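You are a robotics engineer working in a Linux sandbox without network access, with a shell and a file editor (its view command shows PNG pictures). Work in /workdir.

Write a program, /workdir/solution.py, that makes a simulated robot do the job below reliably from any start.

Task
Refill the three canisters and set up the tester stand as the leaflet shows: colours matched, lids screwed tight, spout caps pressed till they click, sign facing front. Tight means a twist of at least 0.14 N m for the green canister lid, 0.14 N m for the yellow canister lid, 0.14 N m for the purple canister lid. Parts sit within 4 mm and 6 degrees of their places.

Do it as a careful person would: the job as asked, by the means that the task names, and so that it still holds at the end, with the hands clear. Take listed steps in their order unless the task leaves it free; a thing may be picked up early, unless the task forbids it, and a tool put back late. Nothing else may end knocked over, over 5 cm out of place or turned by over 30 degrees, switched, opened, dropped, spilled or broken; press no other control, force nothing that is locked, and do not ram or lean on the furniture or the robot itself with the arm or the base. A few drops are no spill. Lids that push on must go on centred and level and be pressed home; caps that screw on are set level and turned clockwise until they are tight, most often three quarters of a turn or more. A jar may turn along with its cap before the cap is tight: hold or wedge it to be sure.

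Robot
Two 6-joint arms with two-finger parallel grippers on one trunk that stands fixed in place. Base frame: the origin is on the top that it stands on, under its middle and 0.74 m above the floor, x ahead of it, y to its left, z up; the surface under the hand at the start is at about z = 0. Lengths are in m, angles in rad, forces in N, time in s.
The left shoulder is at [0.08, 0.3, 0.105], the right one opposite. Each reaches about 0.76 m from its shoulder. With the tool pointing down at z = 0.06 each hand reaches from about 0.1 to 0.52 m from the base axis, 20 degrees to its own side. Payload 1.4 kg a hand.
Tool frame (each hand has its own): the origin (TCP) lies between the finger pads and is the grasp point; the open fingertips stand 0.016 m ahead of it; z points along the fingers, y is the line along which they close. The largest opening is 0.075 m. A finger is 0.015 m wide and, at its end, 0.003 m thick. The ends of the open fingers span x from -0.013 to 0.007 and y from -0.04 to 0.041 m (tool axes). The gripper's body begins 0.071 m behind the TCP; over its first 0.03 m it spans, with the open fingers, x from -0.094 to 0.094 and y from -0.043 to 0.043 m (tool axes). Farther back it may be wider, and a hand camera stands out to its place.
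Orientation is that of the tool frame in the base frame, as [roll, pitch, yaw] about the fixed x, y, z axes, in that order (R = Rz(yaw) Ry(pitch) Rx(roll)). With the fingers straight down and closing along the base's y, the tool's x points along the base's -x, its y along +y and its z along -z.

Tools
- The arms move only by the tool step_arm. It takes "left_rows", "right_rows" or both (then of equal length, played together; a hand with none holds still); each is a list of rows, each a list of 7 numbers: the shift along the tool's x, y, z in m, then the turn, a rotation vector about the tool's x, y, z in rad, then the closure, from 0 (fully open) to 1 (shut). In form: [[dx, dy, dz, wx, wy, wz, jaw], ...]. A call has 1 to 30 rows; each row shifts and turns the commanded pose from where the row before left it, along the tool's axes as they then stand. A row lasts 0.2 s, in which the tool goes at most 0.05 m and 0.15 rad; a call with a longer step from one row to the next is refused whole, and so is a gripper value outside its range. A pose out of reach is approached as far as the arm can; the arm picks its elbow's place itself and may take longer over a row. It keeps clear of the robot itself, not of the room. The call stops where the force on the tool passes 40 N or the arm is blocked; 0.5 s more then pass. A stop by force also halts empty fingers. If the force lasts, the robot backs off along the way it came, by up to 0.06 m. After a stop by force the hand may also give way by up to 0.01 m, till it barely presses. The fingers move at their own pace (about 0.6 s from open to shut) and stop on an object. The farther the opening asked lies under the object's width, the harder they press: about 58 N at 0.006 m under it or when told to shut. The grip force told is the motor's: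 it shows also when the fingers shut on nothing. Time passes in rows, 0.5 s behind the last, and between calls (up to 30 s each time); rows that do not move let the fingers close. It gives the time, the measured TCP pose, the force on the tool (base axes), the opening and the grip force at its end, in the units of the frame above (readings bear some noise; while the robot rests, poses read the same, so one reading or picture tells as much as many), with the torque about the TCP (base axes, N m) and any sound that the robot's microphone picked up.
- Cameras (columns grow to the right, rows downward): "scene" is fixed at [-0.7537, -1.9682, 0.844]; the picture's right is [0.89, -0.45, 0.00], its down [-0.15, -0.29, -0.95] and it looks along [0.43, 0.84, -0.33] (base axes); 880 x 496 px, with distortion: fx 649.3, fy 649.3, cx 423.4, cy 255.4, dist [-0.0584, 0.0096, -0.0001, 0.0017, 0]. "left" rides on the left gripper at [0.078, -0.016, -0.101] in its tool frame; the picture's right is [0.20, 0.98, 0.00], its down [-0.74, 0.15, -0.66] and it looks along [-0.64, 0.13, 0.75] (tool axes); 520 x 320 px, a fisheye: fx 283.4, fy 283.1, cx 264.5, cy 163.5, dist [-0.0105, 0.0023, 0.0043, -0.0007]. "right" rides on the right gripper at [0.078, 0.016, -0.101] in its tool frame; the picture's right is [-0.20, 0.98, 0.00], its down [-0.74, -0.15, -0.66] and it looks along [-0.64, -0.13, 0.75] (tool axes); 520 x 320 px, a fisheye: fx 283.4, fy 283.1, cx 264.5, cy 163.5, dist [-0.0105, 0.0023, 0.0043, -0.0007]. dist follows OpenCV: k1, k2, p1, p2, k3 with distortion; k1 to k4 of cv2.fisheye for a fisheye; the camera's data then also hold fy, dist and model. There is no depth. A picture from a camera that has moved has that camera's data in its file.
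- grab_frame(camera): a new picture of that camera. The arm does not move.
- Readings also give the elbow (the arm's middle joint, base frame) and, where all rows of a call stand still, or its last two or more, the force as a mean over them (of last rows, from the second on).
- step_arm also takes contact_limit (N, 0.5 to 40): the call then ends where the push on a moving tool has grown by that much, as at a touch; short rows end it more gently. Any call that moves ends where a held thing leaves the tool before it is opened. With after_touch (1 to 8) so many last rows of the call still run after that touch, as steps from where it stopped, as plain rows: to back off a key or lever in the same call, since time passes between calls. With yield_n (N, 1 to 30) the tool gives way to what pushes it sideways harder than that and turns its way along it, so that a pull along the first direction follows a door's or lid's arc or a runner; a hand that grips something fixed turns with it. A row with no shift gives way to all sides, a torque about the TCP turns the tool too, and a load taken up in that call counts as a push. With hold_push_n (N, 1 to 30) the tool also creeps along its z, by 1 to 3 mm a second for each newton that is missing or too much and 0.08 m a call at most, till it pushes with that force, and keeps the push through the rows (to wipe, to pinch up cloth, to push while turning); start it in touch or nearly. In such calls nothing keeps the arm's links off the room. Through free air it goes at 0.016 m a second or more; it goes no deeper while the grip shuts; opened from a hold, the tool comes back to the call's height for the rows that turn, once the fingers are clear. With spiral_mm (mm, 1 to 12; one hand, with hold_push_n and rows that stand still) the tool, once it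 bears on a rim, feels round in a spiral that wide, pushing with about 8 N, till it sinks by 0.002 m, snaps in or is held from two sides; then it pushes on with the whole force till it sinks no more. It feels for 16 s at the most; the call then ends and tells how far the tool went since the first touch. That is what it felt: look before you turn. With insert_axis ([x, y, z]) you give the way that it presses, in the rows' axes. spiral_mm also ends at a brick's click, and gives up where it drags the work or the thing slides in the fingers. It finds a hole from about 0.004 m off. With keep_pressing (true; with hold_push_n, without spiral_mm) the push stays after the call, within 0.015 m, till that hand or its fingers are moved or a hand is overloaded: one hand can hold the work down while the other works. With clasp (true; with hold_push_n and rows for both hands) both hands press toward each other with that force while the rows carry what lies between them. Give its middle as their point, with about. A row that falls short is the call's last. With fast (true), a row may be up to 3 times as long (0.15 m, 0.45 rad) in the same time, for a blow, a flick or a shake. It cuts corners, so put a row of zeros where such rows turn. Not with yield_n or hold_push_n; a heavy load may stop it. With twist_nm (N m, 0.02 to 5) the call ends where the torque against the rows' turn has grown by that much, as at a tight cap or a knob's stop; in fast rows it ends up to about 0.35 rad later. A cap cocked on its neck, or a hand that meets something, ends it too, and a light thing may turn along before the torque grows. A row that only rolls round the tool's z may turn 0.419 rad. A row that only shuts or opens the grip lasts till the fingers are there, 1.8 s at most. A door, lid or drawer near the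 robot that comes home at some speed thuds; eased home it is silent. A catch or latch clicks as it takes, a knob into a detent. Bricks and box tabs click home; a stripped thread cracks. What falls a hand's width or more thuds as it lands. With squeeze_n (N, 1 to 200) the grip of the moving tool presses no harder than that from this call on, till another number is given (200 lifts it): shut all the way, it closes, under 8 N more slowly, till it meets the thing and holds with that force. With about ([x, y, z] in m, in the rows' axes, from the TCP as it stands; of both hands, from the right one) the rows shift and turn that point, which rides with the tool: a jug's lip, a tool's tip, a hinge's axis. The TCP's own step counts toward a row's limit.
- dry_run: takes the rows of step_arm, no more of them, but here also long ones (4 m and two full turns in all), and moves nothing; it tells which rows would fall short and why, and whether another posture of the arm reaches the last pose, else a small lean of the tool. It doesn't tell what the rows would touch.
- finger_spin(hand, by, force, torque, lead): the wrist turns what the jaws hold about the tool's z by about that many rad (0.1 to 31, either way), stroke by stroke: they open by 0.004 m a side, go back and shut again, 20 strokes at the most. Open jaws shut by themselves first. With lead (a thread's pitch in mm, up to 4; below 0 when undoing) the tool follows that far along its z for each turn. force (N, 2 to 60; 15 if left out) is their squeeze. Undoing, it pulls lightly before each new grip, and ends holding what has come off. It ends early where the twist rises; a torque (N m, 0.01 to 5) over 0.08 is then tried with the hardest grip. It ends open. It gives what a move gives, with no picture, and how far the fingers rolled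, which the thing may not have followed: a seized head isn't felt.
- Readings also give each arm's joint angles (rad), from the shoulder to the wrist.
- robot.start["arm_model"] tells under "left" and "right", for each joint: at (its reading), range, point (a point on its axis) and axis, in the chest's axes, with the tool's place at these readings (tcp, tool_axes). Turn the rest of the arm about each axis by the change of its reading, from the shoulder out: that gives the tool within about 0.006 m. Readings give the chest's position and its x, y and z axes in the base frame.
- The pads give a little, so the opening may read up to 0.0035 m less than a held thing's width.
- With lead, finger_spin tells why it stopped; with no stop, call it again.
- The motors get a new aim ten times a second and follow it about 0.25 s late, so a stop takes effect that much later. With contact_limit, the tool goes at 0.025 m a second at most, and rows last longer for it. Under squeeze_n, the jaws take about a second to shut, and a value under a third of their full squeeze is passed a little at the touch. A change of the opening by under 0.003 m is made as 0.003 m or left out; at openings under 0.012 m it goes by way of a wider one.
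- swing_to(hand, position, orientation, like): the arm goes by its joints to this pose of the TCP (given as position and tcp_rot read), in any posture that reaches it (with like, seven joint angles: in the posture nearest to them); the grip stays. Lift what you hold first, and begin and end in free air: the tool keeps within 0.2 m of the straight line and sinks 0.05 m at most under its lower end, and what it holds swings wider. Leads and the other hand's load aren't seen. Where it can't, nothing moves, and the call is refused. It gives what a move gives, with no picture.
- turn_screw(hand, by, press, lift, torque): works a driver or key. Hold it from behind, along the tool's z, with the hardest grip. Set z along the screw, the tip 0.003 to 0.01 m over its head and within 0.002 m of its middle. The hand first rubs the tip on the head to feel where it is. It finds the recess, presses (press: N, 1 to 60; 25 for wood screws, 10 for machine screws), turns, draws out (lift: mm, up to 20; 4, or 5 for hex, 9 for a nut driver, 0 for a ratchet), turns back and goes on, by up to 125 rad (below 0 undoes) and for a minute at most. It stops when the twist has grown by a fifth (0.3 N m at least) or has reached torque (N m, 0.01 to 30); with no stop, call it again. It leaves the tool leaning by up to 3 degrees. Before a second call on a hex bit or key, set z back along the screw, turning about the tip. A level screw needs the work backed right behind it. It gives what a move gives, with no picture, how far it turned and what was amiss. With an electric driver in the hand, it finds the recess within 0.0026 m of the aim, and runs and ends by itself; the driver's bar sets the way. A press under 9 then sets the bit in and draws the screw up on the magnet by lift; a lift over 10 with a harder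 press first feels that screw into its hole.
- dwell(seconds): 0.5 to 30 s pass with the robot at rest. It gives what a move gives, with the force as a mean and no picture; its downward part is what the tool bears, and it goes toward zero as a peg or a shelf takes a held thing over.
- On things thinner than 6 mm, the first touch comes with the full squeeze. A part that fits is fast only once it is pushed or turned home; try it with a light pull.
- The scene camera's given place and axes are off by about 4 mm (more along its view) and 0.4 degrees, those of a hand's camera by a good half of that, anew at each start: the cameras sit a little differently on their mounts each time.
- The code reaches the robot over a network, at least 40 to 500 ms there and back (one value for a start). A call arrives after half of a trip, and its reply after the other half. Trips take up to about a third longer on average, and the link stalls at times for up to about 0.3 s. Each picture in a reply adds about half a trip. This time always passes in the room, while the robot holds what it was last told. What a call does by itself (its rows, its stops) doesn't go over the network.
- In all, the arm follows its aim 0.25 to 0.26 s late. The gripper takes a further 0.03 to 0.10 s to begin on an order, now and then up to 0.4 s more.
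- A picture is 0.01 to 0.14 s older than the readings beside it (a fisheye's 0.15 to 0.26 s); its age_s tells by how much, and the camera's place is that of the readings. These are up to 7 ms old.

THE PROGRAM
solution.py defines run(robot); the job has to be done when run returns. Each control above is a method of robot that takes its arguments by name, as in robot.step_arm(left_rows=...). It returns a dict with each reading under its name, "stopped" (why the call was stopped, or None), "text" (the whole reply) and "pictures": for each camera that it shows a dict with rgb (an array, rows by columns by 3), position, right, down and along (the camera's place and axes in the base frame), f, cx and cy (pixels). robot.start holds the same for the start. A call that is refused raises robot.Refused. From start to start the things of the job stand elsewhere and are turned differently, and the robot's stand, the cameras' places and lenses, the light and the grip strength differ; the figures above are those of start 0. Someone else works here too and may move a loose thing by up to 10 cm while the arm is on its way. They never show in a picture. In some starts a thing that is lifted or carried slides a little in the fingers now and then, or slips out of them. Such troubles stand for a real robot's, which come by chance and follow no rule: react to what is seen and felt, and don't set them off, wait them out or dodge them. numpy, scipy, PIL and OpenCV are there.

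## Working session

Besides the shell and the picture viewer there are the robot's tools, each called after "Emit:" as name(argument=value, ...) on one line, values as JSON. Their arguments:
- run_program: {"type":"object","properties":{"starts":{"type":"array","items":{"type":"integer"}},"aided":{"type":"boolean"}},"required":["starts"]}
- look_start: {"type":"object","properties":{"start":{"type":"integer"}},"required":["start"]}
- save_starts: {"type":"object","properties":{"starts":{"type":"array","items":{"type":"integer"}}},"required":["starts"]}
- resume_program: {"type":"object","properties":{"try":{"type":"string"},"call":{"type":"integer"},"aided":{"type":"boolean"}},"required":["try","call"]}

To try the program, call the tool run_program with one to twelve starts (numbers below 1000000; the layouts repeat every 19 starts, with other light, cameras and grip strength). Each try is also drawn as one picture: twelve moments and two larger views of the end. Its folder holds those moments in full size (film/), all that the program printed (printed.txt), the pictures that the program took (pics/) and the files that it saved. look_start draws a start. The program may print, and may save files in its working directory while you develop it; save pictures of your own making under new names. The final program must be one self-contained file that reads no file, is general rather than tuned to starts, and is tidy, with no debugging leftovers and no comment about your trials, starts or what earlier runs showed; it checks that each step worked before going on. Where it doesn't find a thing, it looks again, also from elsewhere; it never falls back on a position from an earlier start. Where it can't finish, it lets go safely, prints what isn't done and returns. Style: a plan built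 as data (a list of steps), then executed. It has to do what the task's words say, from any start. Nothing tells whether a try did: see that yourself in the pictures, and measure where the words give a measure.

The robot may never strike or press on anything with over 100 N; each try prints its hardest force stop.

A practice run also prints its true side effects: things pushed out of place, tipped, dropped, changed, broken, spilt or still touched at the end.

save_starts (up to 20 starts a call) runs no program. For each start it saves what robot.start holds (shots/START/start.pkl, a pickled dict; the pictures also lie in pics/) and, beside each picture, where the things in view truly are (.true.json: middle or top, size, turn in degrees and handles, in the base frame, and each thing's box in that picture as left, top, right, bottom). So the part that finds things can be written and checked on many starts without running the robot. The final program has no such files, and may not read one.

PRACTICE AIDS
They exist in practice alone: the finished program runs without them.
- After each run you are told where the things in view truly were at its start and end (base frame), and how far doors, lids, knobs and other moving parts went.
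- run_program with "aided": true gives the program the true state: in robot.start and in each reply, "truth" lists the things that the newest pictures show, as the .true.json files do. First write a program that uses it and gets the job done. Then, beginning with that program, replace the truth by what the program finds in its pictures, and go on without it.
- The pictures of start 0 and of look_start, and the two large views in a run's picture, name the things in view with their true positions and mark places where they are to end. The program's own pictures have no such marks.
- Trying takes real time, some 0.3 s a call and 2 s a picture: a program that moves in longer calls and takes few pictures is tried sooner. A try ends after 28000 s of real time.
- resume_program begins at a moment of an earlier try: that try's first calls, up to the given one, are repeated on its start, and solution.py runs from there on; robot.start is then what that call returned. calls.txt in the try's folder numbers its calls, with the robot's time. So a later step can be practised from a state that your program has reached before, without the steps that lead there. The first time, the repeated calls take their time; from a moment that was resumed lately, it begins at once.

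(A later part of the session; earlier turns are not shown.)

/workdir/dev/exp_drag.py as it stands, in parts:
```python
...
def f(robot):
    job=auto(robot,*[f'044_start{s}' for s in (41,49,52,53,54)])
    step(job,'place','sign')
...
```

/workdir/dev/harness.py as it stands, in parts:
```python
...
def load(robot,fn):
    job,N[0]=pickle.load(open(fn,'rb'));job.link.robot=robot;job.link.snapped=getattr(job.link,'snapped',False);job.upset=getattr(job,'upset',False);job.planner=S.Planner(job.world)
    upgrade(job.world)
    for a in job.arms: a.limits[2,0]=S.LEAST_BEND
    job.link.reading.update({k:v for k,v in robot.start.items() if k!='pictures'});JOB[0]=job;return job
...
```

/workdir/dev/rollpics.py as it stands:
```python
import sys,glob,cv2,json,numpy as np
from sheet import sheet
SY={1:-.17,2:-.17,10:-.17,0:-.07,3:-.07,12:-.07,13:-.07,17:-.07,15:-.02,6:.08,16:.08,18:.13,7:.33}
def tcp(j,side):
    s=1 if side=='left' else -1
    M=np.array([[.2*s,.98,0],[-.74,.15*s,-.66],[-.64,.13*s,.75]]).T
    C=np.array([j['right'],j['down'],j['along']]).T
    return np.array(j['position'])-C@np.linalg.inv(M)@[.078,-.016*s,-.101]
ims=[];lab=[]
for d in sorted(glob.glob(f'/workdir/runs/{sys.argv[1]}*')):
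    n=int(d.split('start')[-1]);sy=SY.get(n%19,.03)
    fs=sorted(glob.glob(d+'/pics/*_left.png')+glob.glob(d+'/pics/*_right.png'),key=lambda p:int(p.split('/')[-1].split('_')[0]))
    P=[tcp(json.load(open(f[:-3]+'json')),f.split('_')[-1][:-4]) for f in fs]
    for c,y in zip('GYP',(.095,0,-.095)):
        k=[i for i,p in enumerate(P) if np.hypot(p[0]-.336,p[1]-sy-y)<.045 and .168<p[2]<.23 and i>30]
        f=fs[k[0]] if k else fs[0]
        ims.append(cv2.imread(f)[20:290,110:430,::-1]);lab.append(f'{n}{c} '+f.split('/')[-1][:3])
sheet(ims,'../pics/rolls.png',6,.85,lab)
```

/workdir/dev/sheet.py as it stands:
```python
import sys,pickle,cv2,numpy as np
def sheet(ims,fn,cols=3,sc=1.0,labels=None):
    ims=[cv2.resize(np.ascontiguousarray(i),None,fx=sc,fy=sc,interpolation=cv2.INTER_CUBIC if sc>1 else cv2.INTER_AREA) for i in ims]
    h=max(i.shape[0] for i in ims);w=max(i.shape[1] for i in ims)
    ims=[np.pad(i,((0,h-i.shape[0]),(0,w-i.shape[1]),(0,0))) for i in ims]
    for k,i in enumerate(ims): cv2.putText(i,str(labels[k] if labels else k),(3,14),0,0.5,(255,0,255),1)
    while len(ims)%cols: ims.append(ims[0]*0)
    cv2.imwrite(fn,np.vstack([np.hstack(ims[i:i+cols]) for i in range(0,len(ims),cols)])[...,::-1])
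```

Emit:
run_program(starts=[112,113,114,115,116,117,118,126,127,128,129,130])

```text
start 112: the program ran to its end; ended at 769 s after 537 calls; force stops 0; side effects: none; picture: runs/058_start112/film.png
truly, at the start (base frame, m): green wipes canister middle [0.51, 0.155, 0.05], turned -99.0 degrees; green banded wipes roll middle [0.086, -0.103, 0.051], turned -112.0 degrees; yellow wipes canister middle [0.389, 0.271, 0.05], turned -18.0 degrees; yellow banded wipes roll middle [0.523, -0.401, 0.051], turned 8.0 degrees; purple wipes canister middle [0.401, 0.157, 0.05], turned -18.0 degrees; purple banded wipes roll middle [0.455, -0.167, 0.051], turned -37.0 degrees; tester sign middle [0.183, -0.009, 0.028], turned -93.0 degrees; green canister lid middle [0.284, 0.321, 0.012], turned -81.0 degrees; green spout cap middle [0.22, -0.21, 0.007], turned -70.0 degrees; yellow canister lid middle [0.302, 0.128, 0.012], turned -83.0 degrees; yellow spout cap middle [0.398, -0.255, 0.007], turned 23.0 degrees; purple canister lid middle [0.276, 0.227, 0.012], turned -145.0 degrees; purple spout cap middle [0.194, -0.405, 0.007], turned -57.0 degrees; tester stand leaflet middle [0.62, -0.109, 0.133], turned -93.0 degrees; black end cap middle [0.315, -0.625, 0.009], turned -98.0 degrees; slotted block middle [0.183, -0.009, 0.008], turned -93.0 degrees
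truly, at the end (base frame, m): green wipes canister middle [0.335, 0.025, 0.056], turned 24.0 degrees; yellow wipes canister middle [0.337, -0.07, 0.056], turned 59.0 degrees; purple wipes canister middle [0.336, -0.166, 0.056], turned 94.0 degrees; purple banded wipes roll middle [0.336, -0.167, 0.061], turned 133.0 degrees; tester sign middle [0.269, -0.07, 0.029], turned -90.0 degrees; green canister lid middle [0.335, 0.025, 0.104], turned 88.0 degrees; green spout cap middle [0.335, 0.025, 0.117], turned 19.0 degrees; yellow canister lid middle [0.337, -0.07, 0.104], turned -51.0 degrees; yellow spout cap middle [0.337, -0.07, 0.117], turned -25.0 degrees; purple canister lid middle [0.336, -0.166, 0.104], turned -35.0 degrees; purple spout cap middle [0.336, -0.166, 0.117], turned -28.0 degrees

start 113: the program ran to its end; ended at 771 s after 572 calls; force stops 0; side effects: none; picture: runs/058_start113/film.png
truly, at the start (base frame, m): green wipes canister middle [0.404, 0.44, 0.05], turned -96.0 degrees; green banded wipes roll middle [0.271, -0.239, 0.051], turned -6.0 degrees; yellow wipes canister middle [0.514, 0.537, 0.05], turned -68.0 degrees; yellow banded wipes roll middle [0.459, -0.138, 0.051], turned -140.0 degrees; purple wipes canister middle [0.388, 0.333, 0.05], turned -25.0 degrees; purple banded wipes roll middle [0.104, -0.08, 0.051], turned 108.0 degrees; tester sign middle [0.214, 0.056, 0.028], turned -98.0 degrees; green canister lid middle [0.243, 0.548, 0.012], turned -99.0 degrees; green spout cap middle [0.148, 0.005, 0.007], turned -54.0 degrees; yellow canister lid middle [0.175, 0.206, 0.012], turned -56.0 degrees; yellow spout cap middle [0.213, -0.129, 0.007], turned 154.0 degrees; purple canister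 lid middle [0.288, 0.428, 0.012], turned -13.0 degrees; purple spout cap middle [0.269, -0.31, 0.007], turned -15.0 degrees; tester stand leaflet middle [0.582, 0.242, 0.133], turned -81.0 degrees; black end cap middle [0.315, -0.425, 0.009], turned -98.0 degrees; blue label back middle [0.355, -0.525, 0.009], turned -86.0 degrees
truly, at the end (base frame, m): green wipes canister middle [0.336, 0.224, 0.056], turned -36.0 degrees; yellow wipes canister middle [0.336, 0.131, 0.056], turned -173.0 degrees; purple wipes canister middle [0.336, 0.036, 0.056], turned 113.0 degrees; tester sign middle [0.27, 0.131, 0.029], turned -90.0 degrees; green canister lid middle [0.336, 0.224, 0.104], turned -114.0 degrees; green spout cap middle [0.336, 0.224, 0.117], turned 111.0 degrees; yellow canister lid middle [0.336, 0.131, 0.104], turned 94.0 degrees; yellow spout cap middle [0.336, 0.131, 0.117], turned -176.0 degrees; purple canister lid middle [0.336, 0.036, 0.104], turned 2.0 degrees; purple spout cap middle [0.336, 0.036, 0.117], turned 132.0 degrees; black end cap middle [0.315, -0.425, 0.009], turned -98.0 degrees; tester stand leaflet middle [0.582, 0.242, 0.133], turned -81.0 degrees; blue label back middle [0.355, -0.525, 0.009], turned -86.0 degrees; orange label back middle [0.27, -0.525, 0.009], turned -87.0 degrees

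start 114: the program ran to its end; ended at 922 s after 535 calls; force stops 0; side effects: none; picture: runs/058_start114/film.png
truly, at the start (base frame, m): green wipes canister middle [0.419, 0.25, 0.05], turned -79.0 degrees; green banded wipes roll middle [0.472, -0.172, 0.051], turned -39.0 degrees; yellow wipes canister middle [0.368, 0.336, 0.05], turned 29.0 degrees; yellow banded wipes roll middle [0.124, -0.173, 0.051], turned 150.0 degrees; purple wipes canister middle [0.427, 0.141, 0.05], turned 10.0 degrees; purple banded wipes roll middle [0.379, -0.338, 0.051], turned -111.0 degrees; tester sign middle [0.187, -0.099, 0.028], turned -91.0 degrees; green canister lid middle [0.167, 0.243, 0.012], turned -91.0 degrees; green spout cap middle [0.225, -0.272, 0.007], turned 65.0 degrees; yellow canister lid middle [0.175, 0.148, 0.012], turned -103.0 degrees; yellow spout cap middle [0.263, -0.422, 0.007], turned -73.0 degrees; purple canister lid middle [0.256, 0.239, 0.012], turned -106.0 degrees; purple spout cap middle [0.23, -0.548, 0.007], turned 95.0 degrees; slotted block middle [0.187, -0.099, 0.008], turned -91.0 degrees; tester stand leaflet middle [0.621, -0.05, 0.133], turned -89.0 degrees; black end cap middle [0.315, -0.625, 0.009], turned -98.0 degrees
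truly, at the end (base frame, m): green wipes canister middle [0.336, 0.025, 0.056], turned 59.0 degrees; yellow wipes canister middle [0.336, -0.069, 0.056], turned 107.0 degrees; purple wipes canister middle [0.336, -0.166, 0.056], turned 103.0 degrees; tester sign middle [0.27, -0.07, 0.029], turned -90.0 degrees; green canister lid middle [0.336, 0.025, 0.104], turned -163.0 degrees; green spout cap middle [0.336, 0.025, 0.117], turned 140.0 degrees; yellow canister lid middle [0.336, -0.069, 0.104], turned 95.0 degrees; yellow spout cap middle [0.336, -0.069, 0.117], turned -104.0 degrees; purple canister lid middle [0.336, -0.166, 0.104], turned -147.0 degrees; purple spout cap middle [0.336, -0.166, 0.117], turned 139.0 degrees
Mishap: the green roll is not where it was

start 115: the program ran to its end; ended at 707 s after 554 calls; force stops 0; side effects: none; picture: runs/058_start115/film.png
truly, at the start (base frame, m): green wipes canister middle [0.412, 0.124, 0.05], turned -91.0 degrees; green banded wipes roll middle [0.178, -0.292, 0.051], turned -179.0 degrees; yellow wipes canister middle [0.524, 0.185, 0.05], turned -21.0 degrees; yellow banded wipes roll middle [0.125, -0.513, 0.051], turned 76.0 degrees; purple wipes canister middle [0.451, -0.006, 0.05], turned -18.0 degrees; purple banded wipes roll middle [0.454, -0.195, 0.051], turned 5.0 degrees; tester sign middle [0.194, -0.14, 0.028], turned -61.0 degrees; green canister lid middle [0.289, 0.242, 0.012], turned -122.0 degrees; green spout cap middle [0.298, -0.401, 0.007], turned -70.0 degrees; yellow canister lid middle [0.207, -0.004, 0.012], turned -119.0 degrees; yellow spout cap middle [0.184, -0.44, 0.007], turned -109.0 degrees; purple canister lid middle [0.29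, 0.15, 0.012], turned -88.0 degrees; purple spout cap middle [0.38, -0.505, 0.007], turned -7.0 degrees; slotted block middle [0.194, -0.14, 0.008], turned -61.0 degrees; tester stand leaflet middle [0.625, -0.104, 0.133], turned -91.0 degrees
truly, at the end (base frame, m): green wipes canister middle [0.336, -0.076, 0.056], turned 6.0 degrees; green banded wipes roll middle [0.336, -0.076, 0.061], turned 6.0 degrees; yellow wipes canister middle [0.336, -0.17, 0.056], turned 104.0 degrees; purple wipes canister middle [0.336, -0.265, 0.056], turned 118.0 degrees; tester sign middle [0.27, -0.17, 0.029], turned -90.0 degrees; green canister lid middle [0.336, -0.076, 0.104], turned -105.0 degrees; green spout cap middle [0.336, -0.076, 0.117], turned -11.0 degrees; yellow canister lid middle [0.336, -0.17, 0.104], turned -146.0 degrees; yellow spout cap middle [0.336, -0.17, 0.117], turned -119.0 degrees; purple canister lid middle [0.336, -0.265, 0.104], turned 32.0 degrees; purple spout cap middle [0.336, -0.265, 0.117], turned -9.0 degrees

start 116: the program ran to its end; ended at 760 s after 569 calls; force stops 0; side effects: none; picture: runs/058_start116/film.png
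truly, at the start (base frame, m): green wipes canister middle [0.405, 0.139, 0.05], turned -92.0 degrees; green banded wipes roll middle [0.181, -0.502, 0.051], turned -131.0 degrees; yellow wipes canister middle [0.497, 0.226, 0.05], turned -33.0 degrees; yellow banded wipes roll middle [0.252, -0.671, 0.051], turned 139.0 degrees; purple wipes canister middle [0.395, 0.044, 0.05], turned -1.0 degrees; purple banded wipes roll middle [0.172, -0.31, 0.051], turned 149.0 degrees; tester sign middle [0.172, -0.197, 0.028], turned -117.0 degrees; green canister lid middle [0.245, 0.254, 0.012], turned -91.0 degrees; green spout cap middle [0.334, -0.385, 0.007], turned -86.0 degrees; yellow canister lid middle [0.145, 0.015, 0.012], turned -110.0 degrees; yellow spout cap middle [0.321, -0.471, 0.007], turned -27.0 degrees; purple canister lid middle [0.3, 0.144, 0.012], turned -124.0 degrees; purple spout cap middle [0.322, -0.584, 0.007], turned -76.0 degrees; tester stand leaflet middle [0.573, -0.142, 0.133], turned -96.0 degrees; slotted block middle [0.172, -0.197, 0.008], turned -117.0 degrees
truly, at the end (base frame, m): green wipes canister middle [0.336, -0.075, 0.056], turned 73.0 degrees; yellow wipes canister middle [0.336, -0.17, 0.056], turned 45.0 degrees; purple wipes canister middle [0.335, -0.265, 0.056], turned 108.0 degrees; tester sign middle [0.27, -0.17, 0.029], turned -90.0 degrees; green canister lid middle [0.336, -0.075, 0.104], turned -159.0 degrees; green spout cap middle [0.336, -0.075, 0.117], turned -134.0 degrees; yellow canister lid middle [0.336, -0.17, 0.104], turned -47.0 degrees; yellow spout cap middle [0.336, -0.17, 0.117], turned -27.0 degrees; purple canister lid middle [0.335, -0.265, 0.104], turned 14.0 degrees; purple spout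 cap middle [0.335, -0.265, 0.117], turned 10.0 degrees; slotted block middle [0.168, -0.195, 0.008], turned -117.0 degrees; tester stand leaflet middle [0.573, -0.142, 0.133], turned -96.0 degrees

start 117: the program ran to its end; ended at 731 s after 566 calls; force stops 0; side effects: none; picture: runs/058_start117/film.png
truly, at the start (base frame, m): green wipes canister middle [0.452, 0.226, 0.05], turned -97.0 degrees; green banded wipes roll middle [0.199, -0.396, 0.051], turned -108.0 degrees; yellow wipes canister middle [0.418, 0.368, 0.05], turned -47.0 degrees; yellow banded wipes roll middle [0.432, -0.244, 0.051], turned -25.0 degrees; purple wipes canister middle [0.399, 0.128, 0.05], turned -7.0 degrees; purple banded wipes roll middle [0.13, -0.084, 0.051], turned 84.0 degrees; tester sign middle [0.207, 0.022, 0.028], turned -82.0 degrees; green canister lid middle [0.198, 0.336, 0.012], turned 50.0 degrees; green spout cap middle [0.236, -0.262, 0.007], turned 9.0 degrees; yellow canister lid middle [0.211, 0.166, 0.012], turned -68.0 degrees; yellow spout cap middle [0.362, -0.281, 0.007], turned -58.0 degrees; purple canister lid middle [0.367, 0.27, 0.012], turned -103.0 degrees; purple spout cap middle [0.386, -0.388, 0.007], turned -34.0 degrees; tester stand leaflet middle [0.595, -0.143, 0.133], turned -84.0 degrees; slotted block middle [0.207, 0.022, 0.008], turned -82.0 degrees; black end cap middle [0.315, -0.625, 0.009], turned -98.0 degrees
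truly, at the end (base frame, m): green wipes canister middle [0.337, 0.025, 0.056], turned 13.0 degrees; yellow wipes canister middle [0.336, -0.071, 0.056], turned 70.0 degrees; yellow banded wipes roll middle [0.336, -0.071, 0.061], turned -149.0 degrees; purple wipes canister middle [0.336, -0.165, 0.056], turned 140.0 degrees; tester sign middle [0.269, -0.071, 0.029], turned -90.0 degrees; green canister lid middle [0.337, 0.025, 0.104], turned 81.0 degrees; green spout cap middle [0.337, 0.025, 0.117], turned -170.0 degrees; yellow canister lid middle [0.336, -0.071, 0.104], turned 88.0 degrees; yellow spout cap middle [0.336, -0.071, 0.117], turned -42.0 degrees; purple canister lid middle [0.336, -0.165, 0.104], turned -113.0 degrees; purple spout cap middle [0.336, -0.165, 0.117], turned -72.0 degrees
Mishap: the left arm was stopped at the end of its reach

start 118: the program ran to its end; ended at 910 s after 587 calls; force stops 0; side effects: none; picture: runs/058_start118/film.png
truly, at the start (base frame, m): green wipes canister middle [0.431, 0.33, 0.05], turned 20.0 degrees; green banded wipes roll middle [0.366, -0.369, 0.051], turned 17.0 degrees; yellow wipes canister middle [0.407, 0.424, 0.05], turned -23.0 degrees; yellow banded wipes roll middle [0.503, -0.402, 0.051], turned 80.0 degrees; purple wipes canister middle [0.449, 0.22, 0.05], turned -74.0 degrees; purple banded wipes roll middle [0.417, -0.138, 0.051], turned 59.0 degrees; tester sign middle [0.178, -0.021, 0.028], turned -72.0 degrees; green canister lid middle [0.184, 0.354, 0.012], turned -94.0 degrees; green spout cap middle [0.18, -0.19, 0.007], turned -112.0 degrees; yellow canister lid middle [0.226, 0.218, 0.012], turned -107.0 degrees; yellow spout cap middle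 [0.208, -0.296, 0.007], turned -112.0 degrees; purple canister lid middle [0.321, 0.252, 0.012], turned -98.0 degrees; purple spout cap middle [0.389, -0.234, 0.007], turned -126.0 degrees; black end cap middle [0.315, -0.525, 0.009], turned -98.0 degrees; tester stand leaflet middle [0.607, 0.106, 0.133], turned -94.0 degrees; blue label back middle [0.355, -0.625, 0.009], turned -86.0 degrees
truly, at the end (base frame, m): green wipes canister middle [0.336, 0.125, 0.056], turned 127.0 degrees; yellow wipes canister middle [0.337, 0.03, 0.056], turned 83.0 degrees; purple wipes canister middle [0.335, -0.066, 0.056], turned 25.0 degrees; tester sign middle [0.27, 0.03, 0.029], turned -90.0 degrees; green canister lid middle [0.336, 0.125, 0.104], turned -74.0 degrees; green spout cap middle [0.336, 0.125, 0.117], turned -66.0 degrees; yellow canister lid middle [0.337, 0.03, 0.104], turned 150.0 degrees; yellow spout cap middle [0.337, 0.03, 0.117], turned -36.0 degrees; purple canister lid middle [0.335, -0.066, 0.104], turned -140.0 degrees; purple spout cap middle [0.335, -0.066, 0.117], turned 159.0 degrees
Mishap: the right arm was stopped in row 2 (right hand): the held thing left the tool; the commanded pose is now the measured one
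Mishap: the yellow cap has slipped

start 126: the program ran to its end; ended at 1073 s after 670 calls; force stops 0; side effects: none; picture: runs/058_start126/film.png
truly, at the start (base frame, m): green wipes canister middle [0.514, 0.208, 0.05], turned -106.0 degrees; green banded wipes roll middle [0.426, -0.232, 0.051], turned -23.0 degrees; yellow wipes canister middle [0.482, 0.325, 0.05], turned -16.0 degrees; yellow banded wipes roll middle [0.504, -0.48, 0.051], turned -25.0 degrees; purple wipes canister middle [0.423, 0.177, 0.05], turned 20.0 degrees; purple banded wipes roll middle [0.09, -0.101, 0.051], turned 166.0 degrees; tester sign middle [0.19, -0.12, 0.028], turned -119.0 degrees; green canister lid middle [0.181, 0.33, 0.012], turned -179.0 degrees; green spout cap middle [0.318, -0.249, 0.007], turned -148.0 degrees; yellow canister lid middle [0.182, 0.134, 0.012], turned -55.0 degrees; yellow spout cap middle [0.183, -0.221, 0.007], turned 90.0 degrees; purple canister lid middle [0.321, 0.151, 0.012], turned -129.0 degrees; purple spout cap middle [0.128, -0.498, 0.007], turned -91.0 degrees; tester stand leaflet middle [0.571, -0.131, 0.133], turned -90.0 degrees; slotted block middle [0.19, -0.12, 0.008], turned -119.0 degrees; black end cap middle [0.315, -0.625, 0.009], turned -98.0 degrees
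truly, at the end (base frame, m): green wipes canister middle [0.336, 0.026, 0.056], turned -21.0 degrees; yellow wipes canister middle [0.337, -0.071, 0.056], turned 70.0 degrees; purple wipes canister middle [0.335, -0.165, 0.056], turned 112.0 degrees; tester sign middle [0.27, -0.069, 0.029], turned -90.0 degrees; green canister lid middle [0.336, 0.026, 0.104], turned -136.0 degrees; green spout cap middle [0.336, 0.026, 0.117], turned 102.0 degrees; yellow canister lid middle [0.337, -0.071, 0.104], turned 109.0 degrees; yellow spout cap middle [0.337, -0.071, 0.117], turned -123.0 degrees; purple canister lid middle [0.335, -0.165, 0.104], turned -142.0 degrees; purple spout cap middle [0.335, -0.165, 0.117], turned -33.0 degrees; tester stand leaflet middle [0.571, -0.131, 0.133], turned -90.0 degrees; slotted block middle [0.188, -0.119, 0.008], turned -120.0 degrees
Mishap: the green canister is not where it was

start 127: the program ran to its end; ended at 707 s after 552 calls; force stops 0; side effects: none; picture: runs/058_start127/film.png
truly, at the start (base frame, m): green wipes canister middle [0.462, 0.223, 0.05], turned -102.0 degrees; green banded wipes roll middle [0.438, -0.188, 0.051], turned 77.0 degrees; yellow wipes canister middle [0.523, 0.312, 0.05], turned -48.0 degrees; yellow banded wipes roll middle [0.444, -0.027, 0.051], turned 95.0 degrees; purple wipes canister middle [0.415, 0.126, 0.05], turned -91.0 degrees; purple banded wipes roll middle [0.163, -0.202, 0.051], turned -144.0 degrees; tester sign middle [0.163, -0.07, 0.028], turned -99.0 degrees; green canister lid middle [0.164, 0.283, 0.012], turned -77.0 degrees; green spout cap middle [0.265, -0.27, 0.007], turned -13.0 degrees; yellow canister lid middle [0.328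, 0.153, 0.012], turned -8.0 degrees; yellow spout cap middle [0.395, -0.419, 0.007], turned 69.0 degrees; purple canister lid middle [0.183, 0.12, 0.012], turned -82.0 degrees; purple spout cap middle [0.249, -0.437, 0.007], turned 50.0 degrees; tester stand leaflet middle [0.606, -0.142, 0.133], turned -94.0 degrees; slotted block middle [0.163, -0.07, 0.008], turned -99.0 degrees; black end cap middle [0.315, -0.625, 0.009], turned -98.0 degrees
truly, at the end (base frame, m): green wipes canister middle [0.336, 0.026, 0.056], turned 123.0 degrees; yellow wipes canister middle [0.336, -0.071, 0.056], turned 46.0 degrees; yellow banded wipes roll middle [0.337, -0.071, 0.061], turned -95.0 degrees; purple wipes canister middle [0.337, -0.164, 0.056], turned 4.0 degrees; purple banded wipes roll middle [0.337, -0.165, 0.061], turned 9.0 degrees; tester sign middle [0.27, -0.07, 0.029], turned -90.0 degrees; green canister lid middle [0.336, 0.026, 0.104], turned 151.0 degrees; green spout cap middle [0.336, 0.026, 0.117], turned 62.0 degrees; yellow canister lid middle [0.336, -0.071, 0.104], turned -50.0 degrees; yellow spout cap middle [0.336, -0.071, 0.117], turned 23.0 degrees; purple canister lid middle [0.337, -0.164, 0.104], turned 57.0 degrees; purple spout cap middle [0.337, -0.164, 0.117], turned 36.0 degrees
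Mishap: the green roll is not where it was

start 128: the program ran to its end; ended at 781 s after 569 calls; force stops 0; side effects: none; picture: runs/058_start128/film.png
truly, at the start (base frame, m): green wipes canister middle [0.371, 0.333, 0.05], turned -87.0 degrees; green banded wipes roll middle [0.161, -0.31, 0.051], turned -163.0 degrees; yellow wipes canister middle [0.425, 0.418, 0.05], turned 154.0 degrees; yellow banded wipes roll middle [0.345, -0.289, 0.051], turned 80.0 degrees; purple wipes canister middle [0.42, 0.247, 0.05], turned -3.0 degrees; purple banded wipes roll middle [0.512, -0.256, 0.051], turned 73.0 degrees; tester sign middle [0.195, 0.106, 0.028], turned -91.0 degrees; green canister lid middle [0.246, 0.424, 0.012], turned -58.0 degrees; green spout cap middle [0.213, -0.119, 0.007], turned -92.0 degrees; yellow canister lid middle [0.268, 0.246, 0.012], turned -70.0 degrees; purple canister lid middle [0.285, 0.335, 0.012], turned -90.0 degrees; purple spout cap middle [0.32, -0.38, 0.007], turned -5.0 degrees; tester stand leaflet middle [0.587, 0.115, 0.133], turned -84.0 degrees; black end cap middle [0.315, -0.525, 0.009], turned -98.0 degrees; slotted block middle [0.195, 0.106, 0.008], turned -91.0 degrees; blue label back middle [0.355, -0.625, 0.009], turned -86.0 degrees
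truly, at the end (base frame, m): yellow wipes canister middle [0.337, 0.03, 0.056], turned -90.0 degrees; purple wipes canister middle [0.335, -0.065, 0.056], turned 134.0 degrees; purple banded wipes roll middle [0.335, -0.065, 0.061], turned -79.0 degrees; tester sign middle [0.271, 0.031, 0.029], turned -90.0 degrees; green canister lid middle [0.336, 0.124, 0.104], turned -43.0 degrees; green spout cap middle [0.336, 0.124, 0.117], turned 102.0 degrees; yellow canister lid middle [0.337, 0.03, 0.104], turned 21.0 degrees; yellow spout cap middle [0.337, 0.03, 0.117], turned 156.0 degrees; purple canister lid middle [0.335, -0.065, 0.104], turned 76.0 degrees; purple spout cap middle [0.335, -0.065, 0.117], turned 161.0 degrees; black end cap middle [0.315, -0.525, 0.009], turned -98.0 degrees

start 129: the program ran to its end; ended at 823 s after 597 calls; force stops 0; side effects: none; picture: runs/058_start129/film.png
truly, at the start (base frame, m): green wipes canister middle [0.511, 0.215, 0.05], turned -74.0 degrees; green banded wipes roll middle [0.159, -0.283, 0.051], turned -88.0 degrees; yellow wipes canister middle [0.509, 0.359, 0.05], turned -47.0 degrees; yellow banded wipes roll middle [0.471, -0.383, 0.051], turned -91.0 degrees; purple wipes canister middle [0.37, 0.203, 0.05], turned -25.0 degrees; purple banded wipes roll middle [0.192, -0.151, 0.051], turned 58.0 degrees; tester sign middle [0.171, 0.002, 0.028], turned -86.0 degrees; green canister lid middle [0.328, 0.426, 0.012], turned -64.0 degrees; green spout cap middle [0.241, -0.236, 0.007], turned -57.0 degrees; yellow canister lid middle [0.275, 0.196, 0.012], turned -83.0 degrees; yellow spout cap middle [0.387, -0.2, 0.007], turned 145.0 degrees; purple canister lid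 middle [0.399, 0.294, 0.012], turned -83.0 degrees; purple spout cap middle [0.374, -0.41, 0.007], turned -95.0 degrees; black end cap middle [0.315, -0.575, 0.009], turned -98.0 degrees; orange label back middle [0.27, -0.675, 0.009], turned -87.0 degrees; blue label back middle [0.355, -0.675, 0.009], turned -86.0 degrees
truly, at the end (base frame, m): green wipes canister middle [0.336, 0.076, 0.056], turned 64.0 degrees; yellow wipes canister middle [0.336, -0.021, 0.056], turned 69.0 degrees; purple wipes canister middle [0.335, -0.116, 0.056], turned 71.0 degrees; tester sign middle [0.27, -0.02, 0.029], turned -90.0 degrees; green canister lid middle [0.336, 0.076, 0.104], turned 13.0 degrees; green spout cap middle [0.336, 0.076, 0.117], turned -117.0 degrees; yellow canister lid middle [0.336, -0.021, 0.104], turned -36.0 degrees; yellow spout cap middle [0.336, -0.021, 0.117], turned 174.0 degrees; purple canister lid middle [0.335, -0.116, 0.104], turned -140.0 degrees; purple spout cap middle [0.335, -0.116, 0.117], turned -109.0 degrees; tester stand leaflet middle [0.554, -0.079, 0.133], turned -99.0 degrees
Mishap: the left arm was stopped at the end of its reach

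start 130: the program ran to its end; ended at 882 s after 538 calls; force stops 0; side effects: none; picture: runs/058_start130/film.png
truly, at the start (base frame, m): green wipes canister middle [0.475, 0.359, 0.05], turned -87.0 degrees; green banded wipes roll middle [0.165, -0.062, 0.051], turned -18.0 degrees; yellow wipes canister middle [0.41, 0.502, 0.05], turned -30.0 degrees; yellow banded wipes roll middle [0.114, 0.032, 0.051], turned -176.0 degrees; purple wipes canister middle [0.378, 0.325, 0.05], turned -22.0 degrees; purple banded wipes roll middle [0.313, -0.384, 0.051], turned 125.0 degrees; tester sign middle [0.19, 0.068, 0.028], turned -82.0 degrees; green canister lid middle [0.216, 0.469, 0.012], turned -96.0 degrees; green spout cap middle [0.36, -0.124, 0.007], turned -9.0 degrees; yellow canister lid middle [0.292, 0.302, 0.012], turned -102.0 degrees; yellow spout cap middle [0.235, -0.222, 0.007], turned -5.0 degrees; purple spout cap middle [0.359, -0.184, 0.007], turned -62.0 degrees; black end cap middle [0.315, -0.475, 0.009], turned -98.0 degrees; tester stand leaflet middle [0.571, 0.05, 0.133], turned -95.0 degrees; pink label back middle [0.44, -0.575, 0.009], turned -96.0 degrees; blue label back middle [0.355, -0.575, 0.009], turned -86.0 degrees
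truly, at the end (base frame, m): green wipes canister middle [0.336, 0.176, 0.056], turned 4.0 degrees; yellow wipes canister middle [0.336, 0.08, 0.056], turned 51.0 degrees; purple wipes canister middle [0.335, -0.015, 0.056], turned 113.0 degrees; tester sign middle [0.27, 0.079, 0.029], turned -90.0 degrees; green canister lid middle [0.336, 0.176, 0.104], turned -170.0 degrees; green spout cap middle [0.336, 0.176, 0.117], turned 17.0 degrees; yellow canister lid middle [0.336, 0.08, 0.104], turned -87.0 degrees; yellow spout cap middle [0.336, 0.08, 0.117], turned -93.0 degrees; purple canister lid middle [0.335, -0.015, 0.104], turned 163.0 degrees; purple spout cap middle [0.335, -0.015, 0.117], turned -152.0 degrees; black end cap middle [0.315, -0.475, 0.009], turned -98.0 degrees
Mishap: the yellow lid has slipped
```

```bash
cd /workdir/dev; cmp ../solution.py final_v47.py && echo same; python3 rollpics.py 058; python3 - <<'EOF'
import glob,json,numpy as np
def tcp(j,side):
    s=1 if side=='left' else -1
    M=np.array([[.2*s,.98,0],[-.74,.15*s,-.66],[-.64,.13*s,.75]]).T
    C=np.array([j['right'],j['down'],j['along']]).T
    return np.array(j['position'])-C@np.linalg.inv(M)@[.078,-.016*s,-.101]
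for n in (114,117,118,126,127,129,130):
    d=f'/workdir/runs/058_start{n}'
    calls=[l.split() for l in open(d+'/calls.txt')]
    fs=sorted(glob.glob(d+'/pics/*_left.png')+glob.glob(d+'/pics/*_right.png'),key=lambda p:int(p.split('/')[-1].split('_')[0]))
    fs=[f for f in fs if not f.split('/')[-1].startswith('000')]
    grabs=[int(c[0]) for c in calls if c[3]=='grab_frame']
    for c in calls:
        if c[3]=='dwell':
            k=sum(g<int(c[0]) for g in grabs)
            print(n,'call',c[0],len(fs),len(grabs),' '.join(f"{f.split('/')[-1][:5]}{np.round(tcp(json.load(open(f[:-3]+'json')),f.split('_')[-1][:-4])*1e3).astype(int).tolist()}".replace(' ','') for f in fs[k-3:k]),'||',' '.join(f"{f.split('/')[-1][:5]}{np.round(tcp(json.load(open(f[:-3]+'json')),f.split('_')[-1][:-4])*1e3).astype(int).tolist()}".replace(' ','') for f in fs[k:k+6]))
EOF
```

```text
same
114 call 106 148 148 122_l[331,-169,92] 126_l[331,-168,161] 130_r[470,-172,156] || 135_r[335,-200,343] 138_r[467,-171,149] 141_r[469,-169,84] 144_r[465,-172,129] 147_r[329,28,204] 150_r[334,32,199]
117 call 274 150 150 303_l[330,-90,135] 307_l[329,-89,123] 309_l[329,-88,121] || 317_r[337,-76,172] 321_r[334,-70,112] 324_r[341,-71,117] 339_r[337,-69,113] 341_r[340,-73,114] 355_r[337,-67,111]
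118 call 137 165 165 155_r[335,120,201] 157_r[505,-399,140] 160_r[498,-400,81] || 169_r[334,-400,344] 172_r[487,-399,141] 176_r[492,-400,77] 182_r[492,-401,135] 184_r[333,22,199] 187_r[339,28,195]
118 call 464 165 165 499_l[342,124,147] 505_r[205,-294,60] 509_r[204,-295,17] || 520_r[338,26,152] 523_r[334,29,139] 527_r[336,29,133] 529_r[336,29,132] 531_r[336,28,142] 534_r[336,27,139]
126 call 144 195 195 172_l[247,248,280] 174_l[290,396,217] 176_l[514,209,139] || 182_l[352,284,341] 185_l[334,199,338] 188_l[557,269,141] 192_l[564,267,78] 197_l[563,268,145] 199_l[339,23,121]
127 call 104 154 154 118_l[339,-152,82] 121_l[339,-149,134] 125_r[437,-191,150] || 131_r[291,-204,212] 133_r[435,-191,139] 137_r[440,-192,78] 141_r[438,-192,129] 143_r[331,15,198] 146_r[338,19,192]
129 call 208 163 163 232_l[331,67,131] 235_l[332,65,119] 237_l[334,69,112] || 244_l[330,78,148] 247_l[334,70,115] 249_l[332,73,101] 265_l[336,72,113] 268_l[334,74,100] 285_l[336,72,109]
130 call 253 149 149 281_l[329,175,154] 283_l[286,301,67] 286_l[288,300,14] || 294_l[334,87,134] 297_l[333,83,125] 301_l[334,85,111] 304_l[334,85,160] 306_l[330,82,160] 308_l[335,83,111]
```

View /workdir/pics/rolls.png

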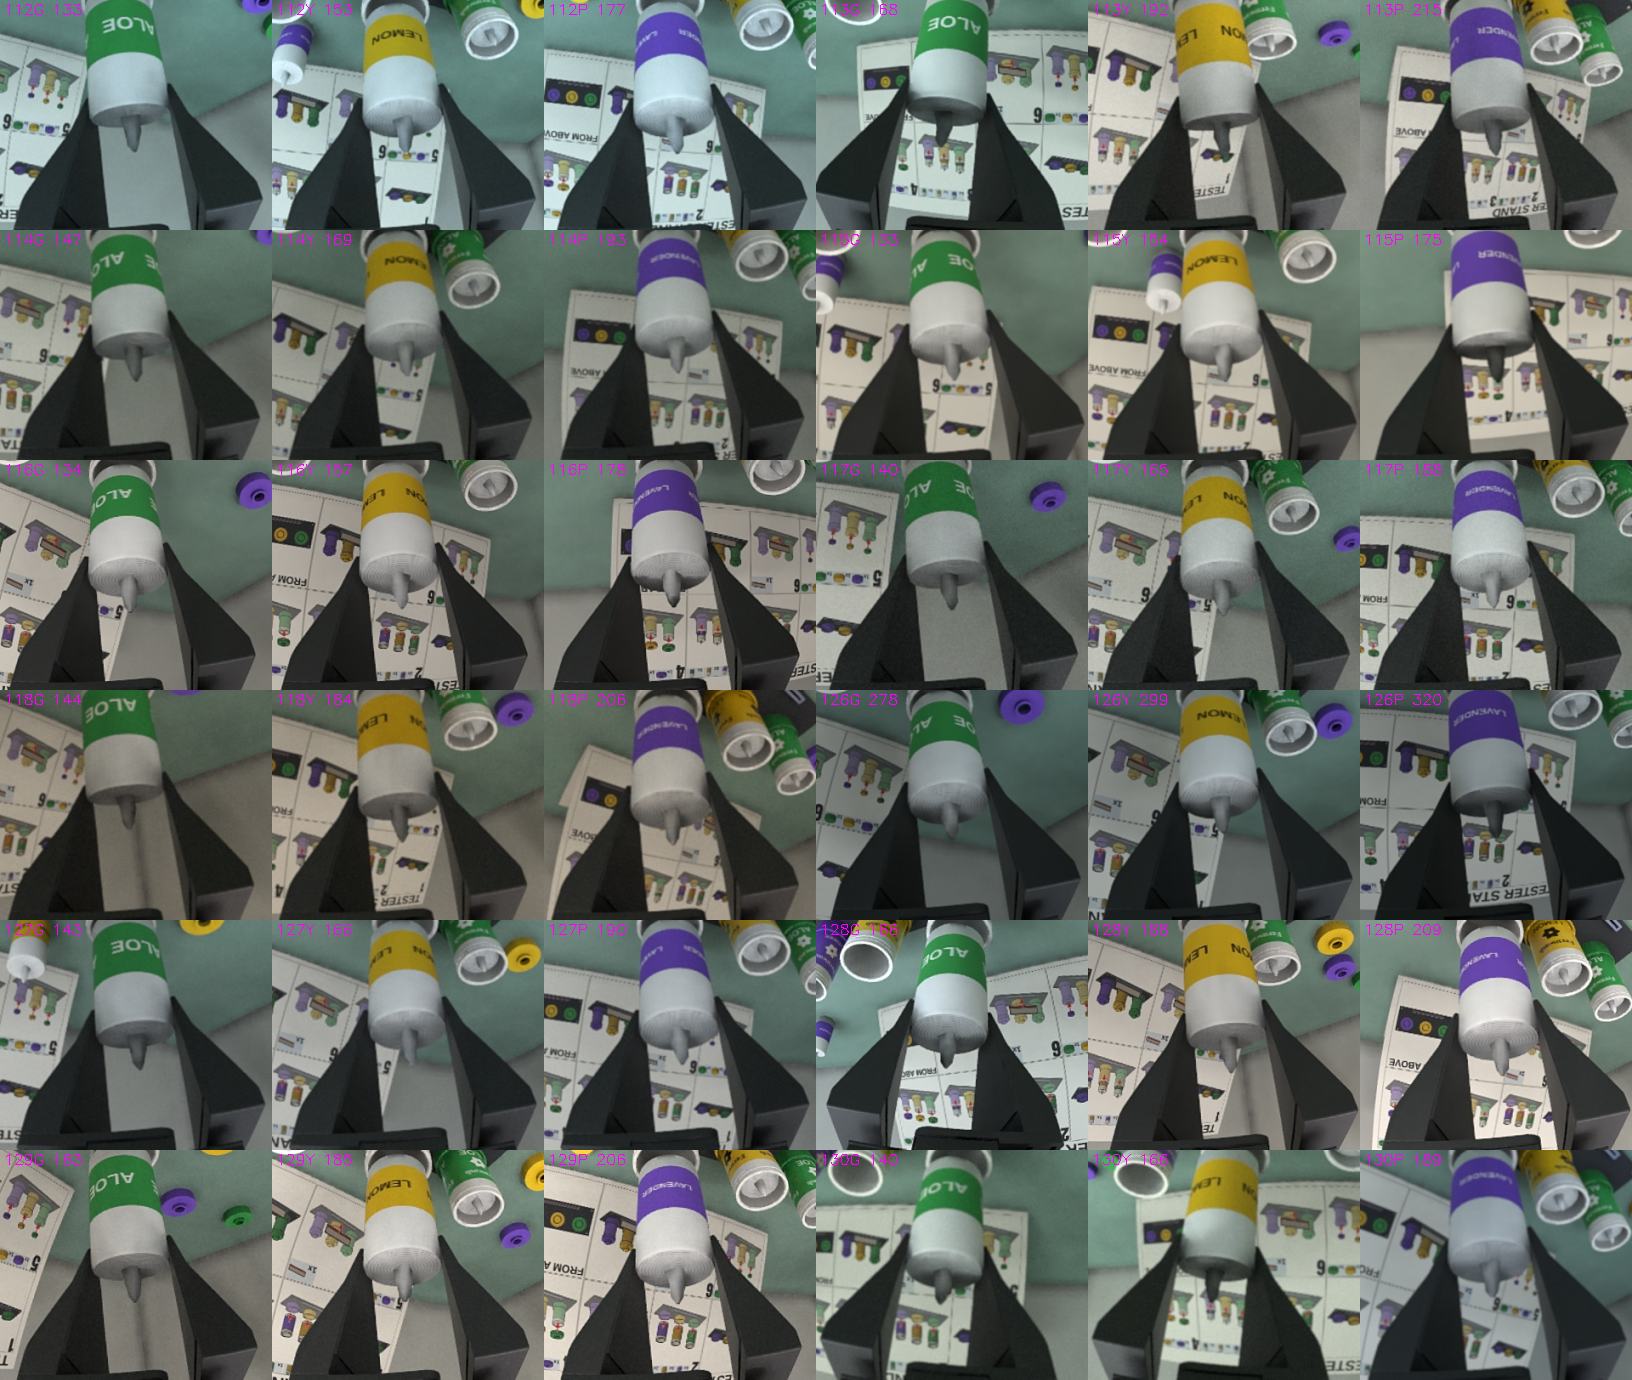

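```bash
cd /workdir/dev; python3 - <<'EOF'
import glob,json,numpy as np,cv2
from sheet import sheet
def tcp(j,side):
    s=1 if side=='left' else -1
    M=np.array([[.2*s,.98,0],[-.74,.15*s,-.66],[-.64,.13*s,.75]]).T
    C=np.array([j['right'],j['down'],j['along']]).T
    return np.array(j['position'])-C@np.linalg.inv(M)@[.078,-.016*s,-.101]
d='/workdir/runs/058_start126'
fs=sorted(glob.glob(d+'/pics/*_left.png')+glob.glob(d+'/pics/*_right.png'),key=lambda p:int(p.split('/')[-1].split('_')[0]))
fs=[f for f in fs if 0<int(f.split('/')[-1][:3])<=188]
print(len(fs),' '.join(f"{f.split('/')[-1][:5]}{np.round(tcp(json.load(open(f[:-3]+'json')),f.split('_')[-1][:-4])*1e2).astype(int).tolist()}".replace(' ','') for f in fs))
sel=fs[:3]+fs[16:19]+fs[-9:]
sheet([cv2.imread(f)[...,::-1] for f in sel],'../pics/a.png',3,.85,[f.split('/')[-1] for f in sel])
EOF
```

```text
63 006_l[25,7,34] 009_l[33,20,34] 011_l[25,28,28] 014_l[26,16,21] 016_l[30,30,21] 019_l[32,17,34] 023_r[24,-8,35] 026_r[33,-20,34] 028_r[32,-42,34] 031_r[14,-47,28] 033_r[25,-28,28] 036_r[26,-16,21] 038_r[30,-30,21] 041_r[26,-44,21] 043_r[27,-50,34] 046_r[32,-18,34] 050_l[33,20,35] 053_l[29,20,22] 055_l[21,18,28] 058_l[35,28,34] 061_l[31,30,22] 064_l[32,17,34] 068_r[29,-20,22] 070_r[23,-12,21] 072_r[21,-18,28] 075_r[30,-30,21] 077_r[15,-13,28] 081_l[25,8,35] 085_r[33,-20,35] 089_r[35,-29,34] 091_r[32,-17,34] 096_r[35,-31,34] 099_r[24,-25,28] 102_l[18,4,35] 105_r[29,-40,22] 108_l[15,7,22] 112_r[28,-10,34] 115_r[33,-40,34] 119_r[32,-43,34] 121_r[25,-32,28] 123_l[28,10,34] 128_r[25,-8,34] 132_l[24,12,21] 134_r[23,-47,22] 137_r[15,-7,22] 141_r[18,-4,35] 144_l[15,13,28] 146_r[27,-50,35] 150_r[25,-52,34] 152_r[23,-40,28] 154_r[18,-56,34] 157_r[15,-53,21] 159_r[18,-45,28] 161_r[6,-59,34] 164_l[35,31,34] 166_r[11,-49,28]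 170_l[33,40,34] 172_l[25,25,28] 174_l[29,40,22] 176_l[51,21,14] 182_l[35,28,34] 185_l[33,20,34] 188_l[56,27,14]
```

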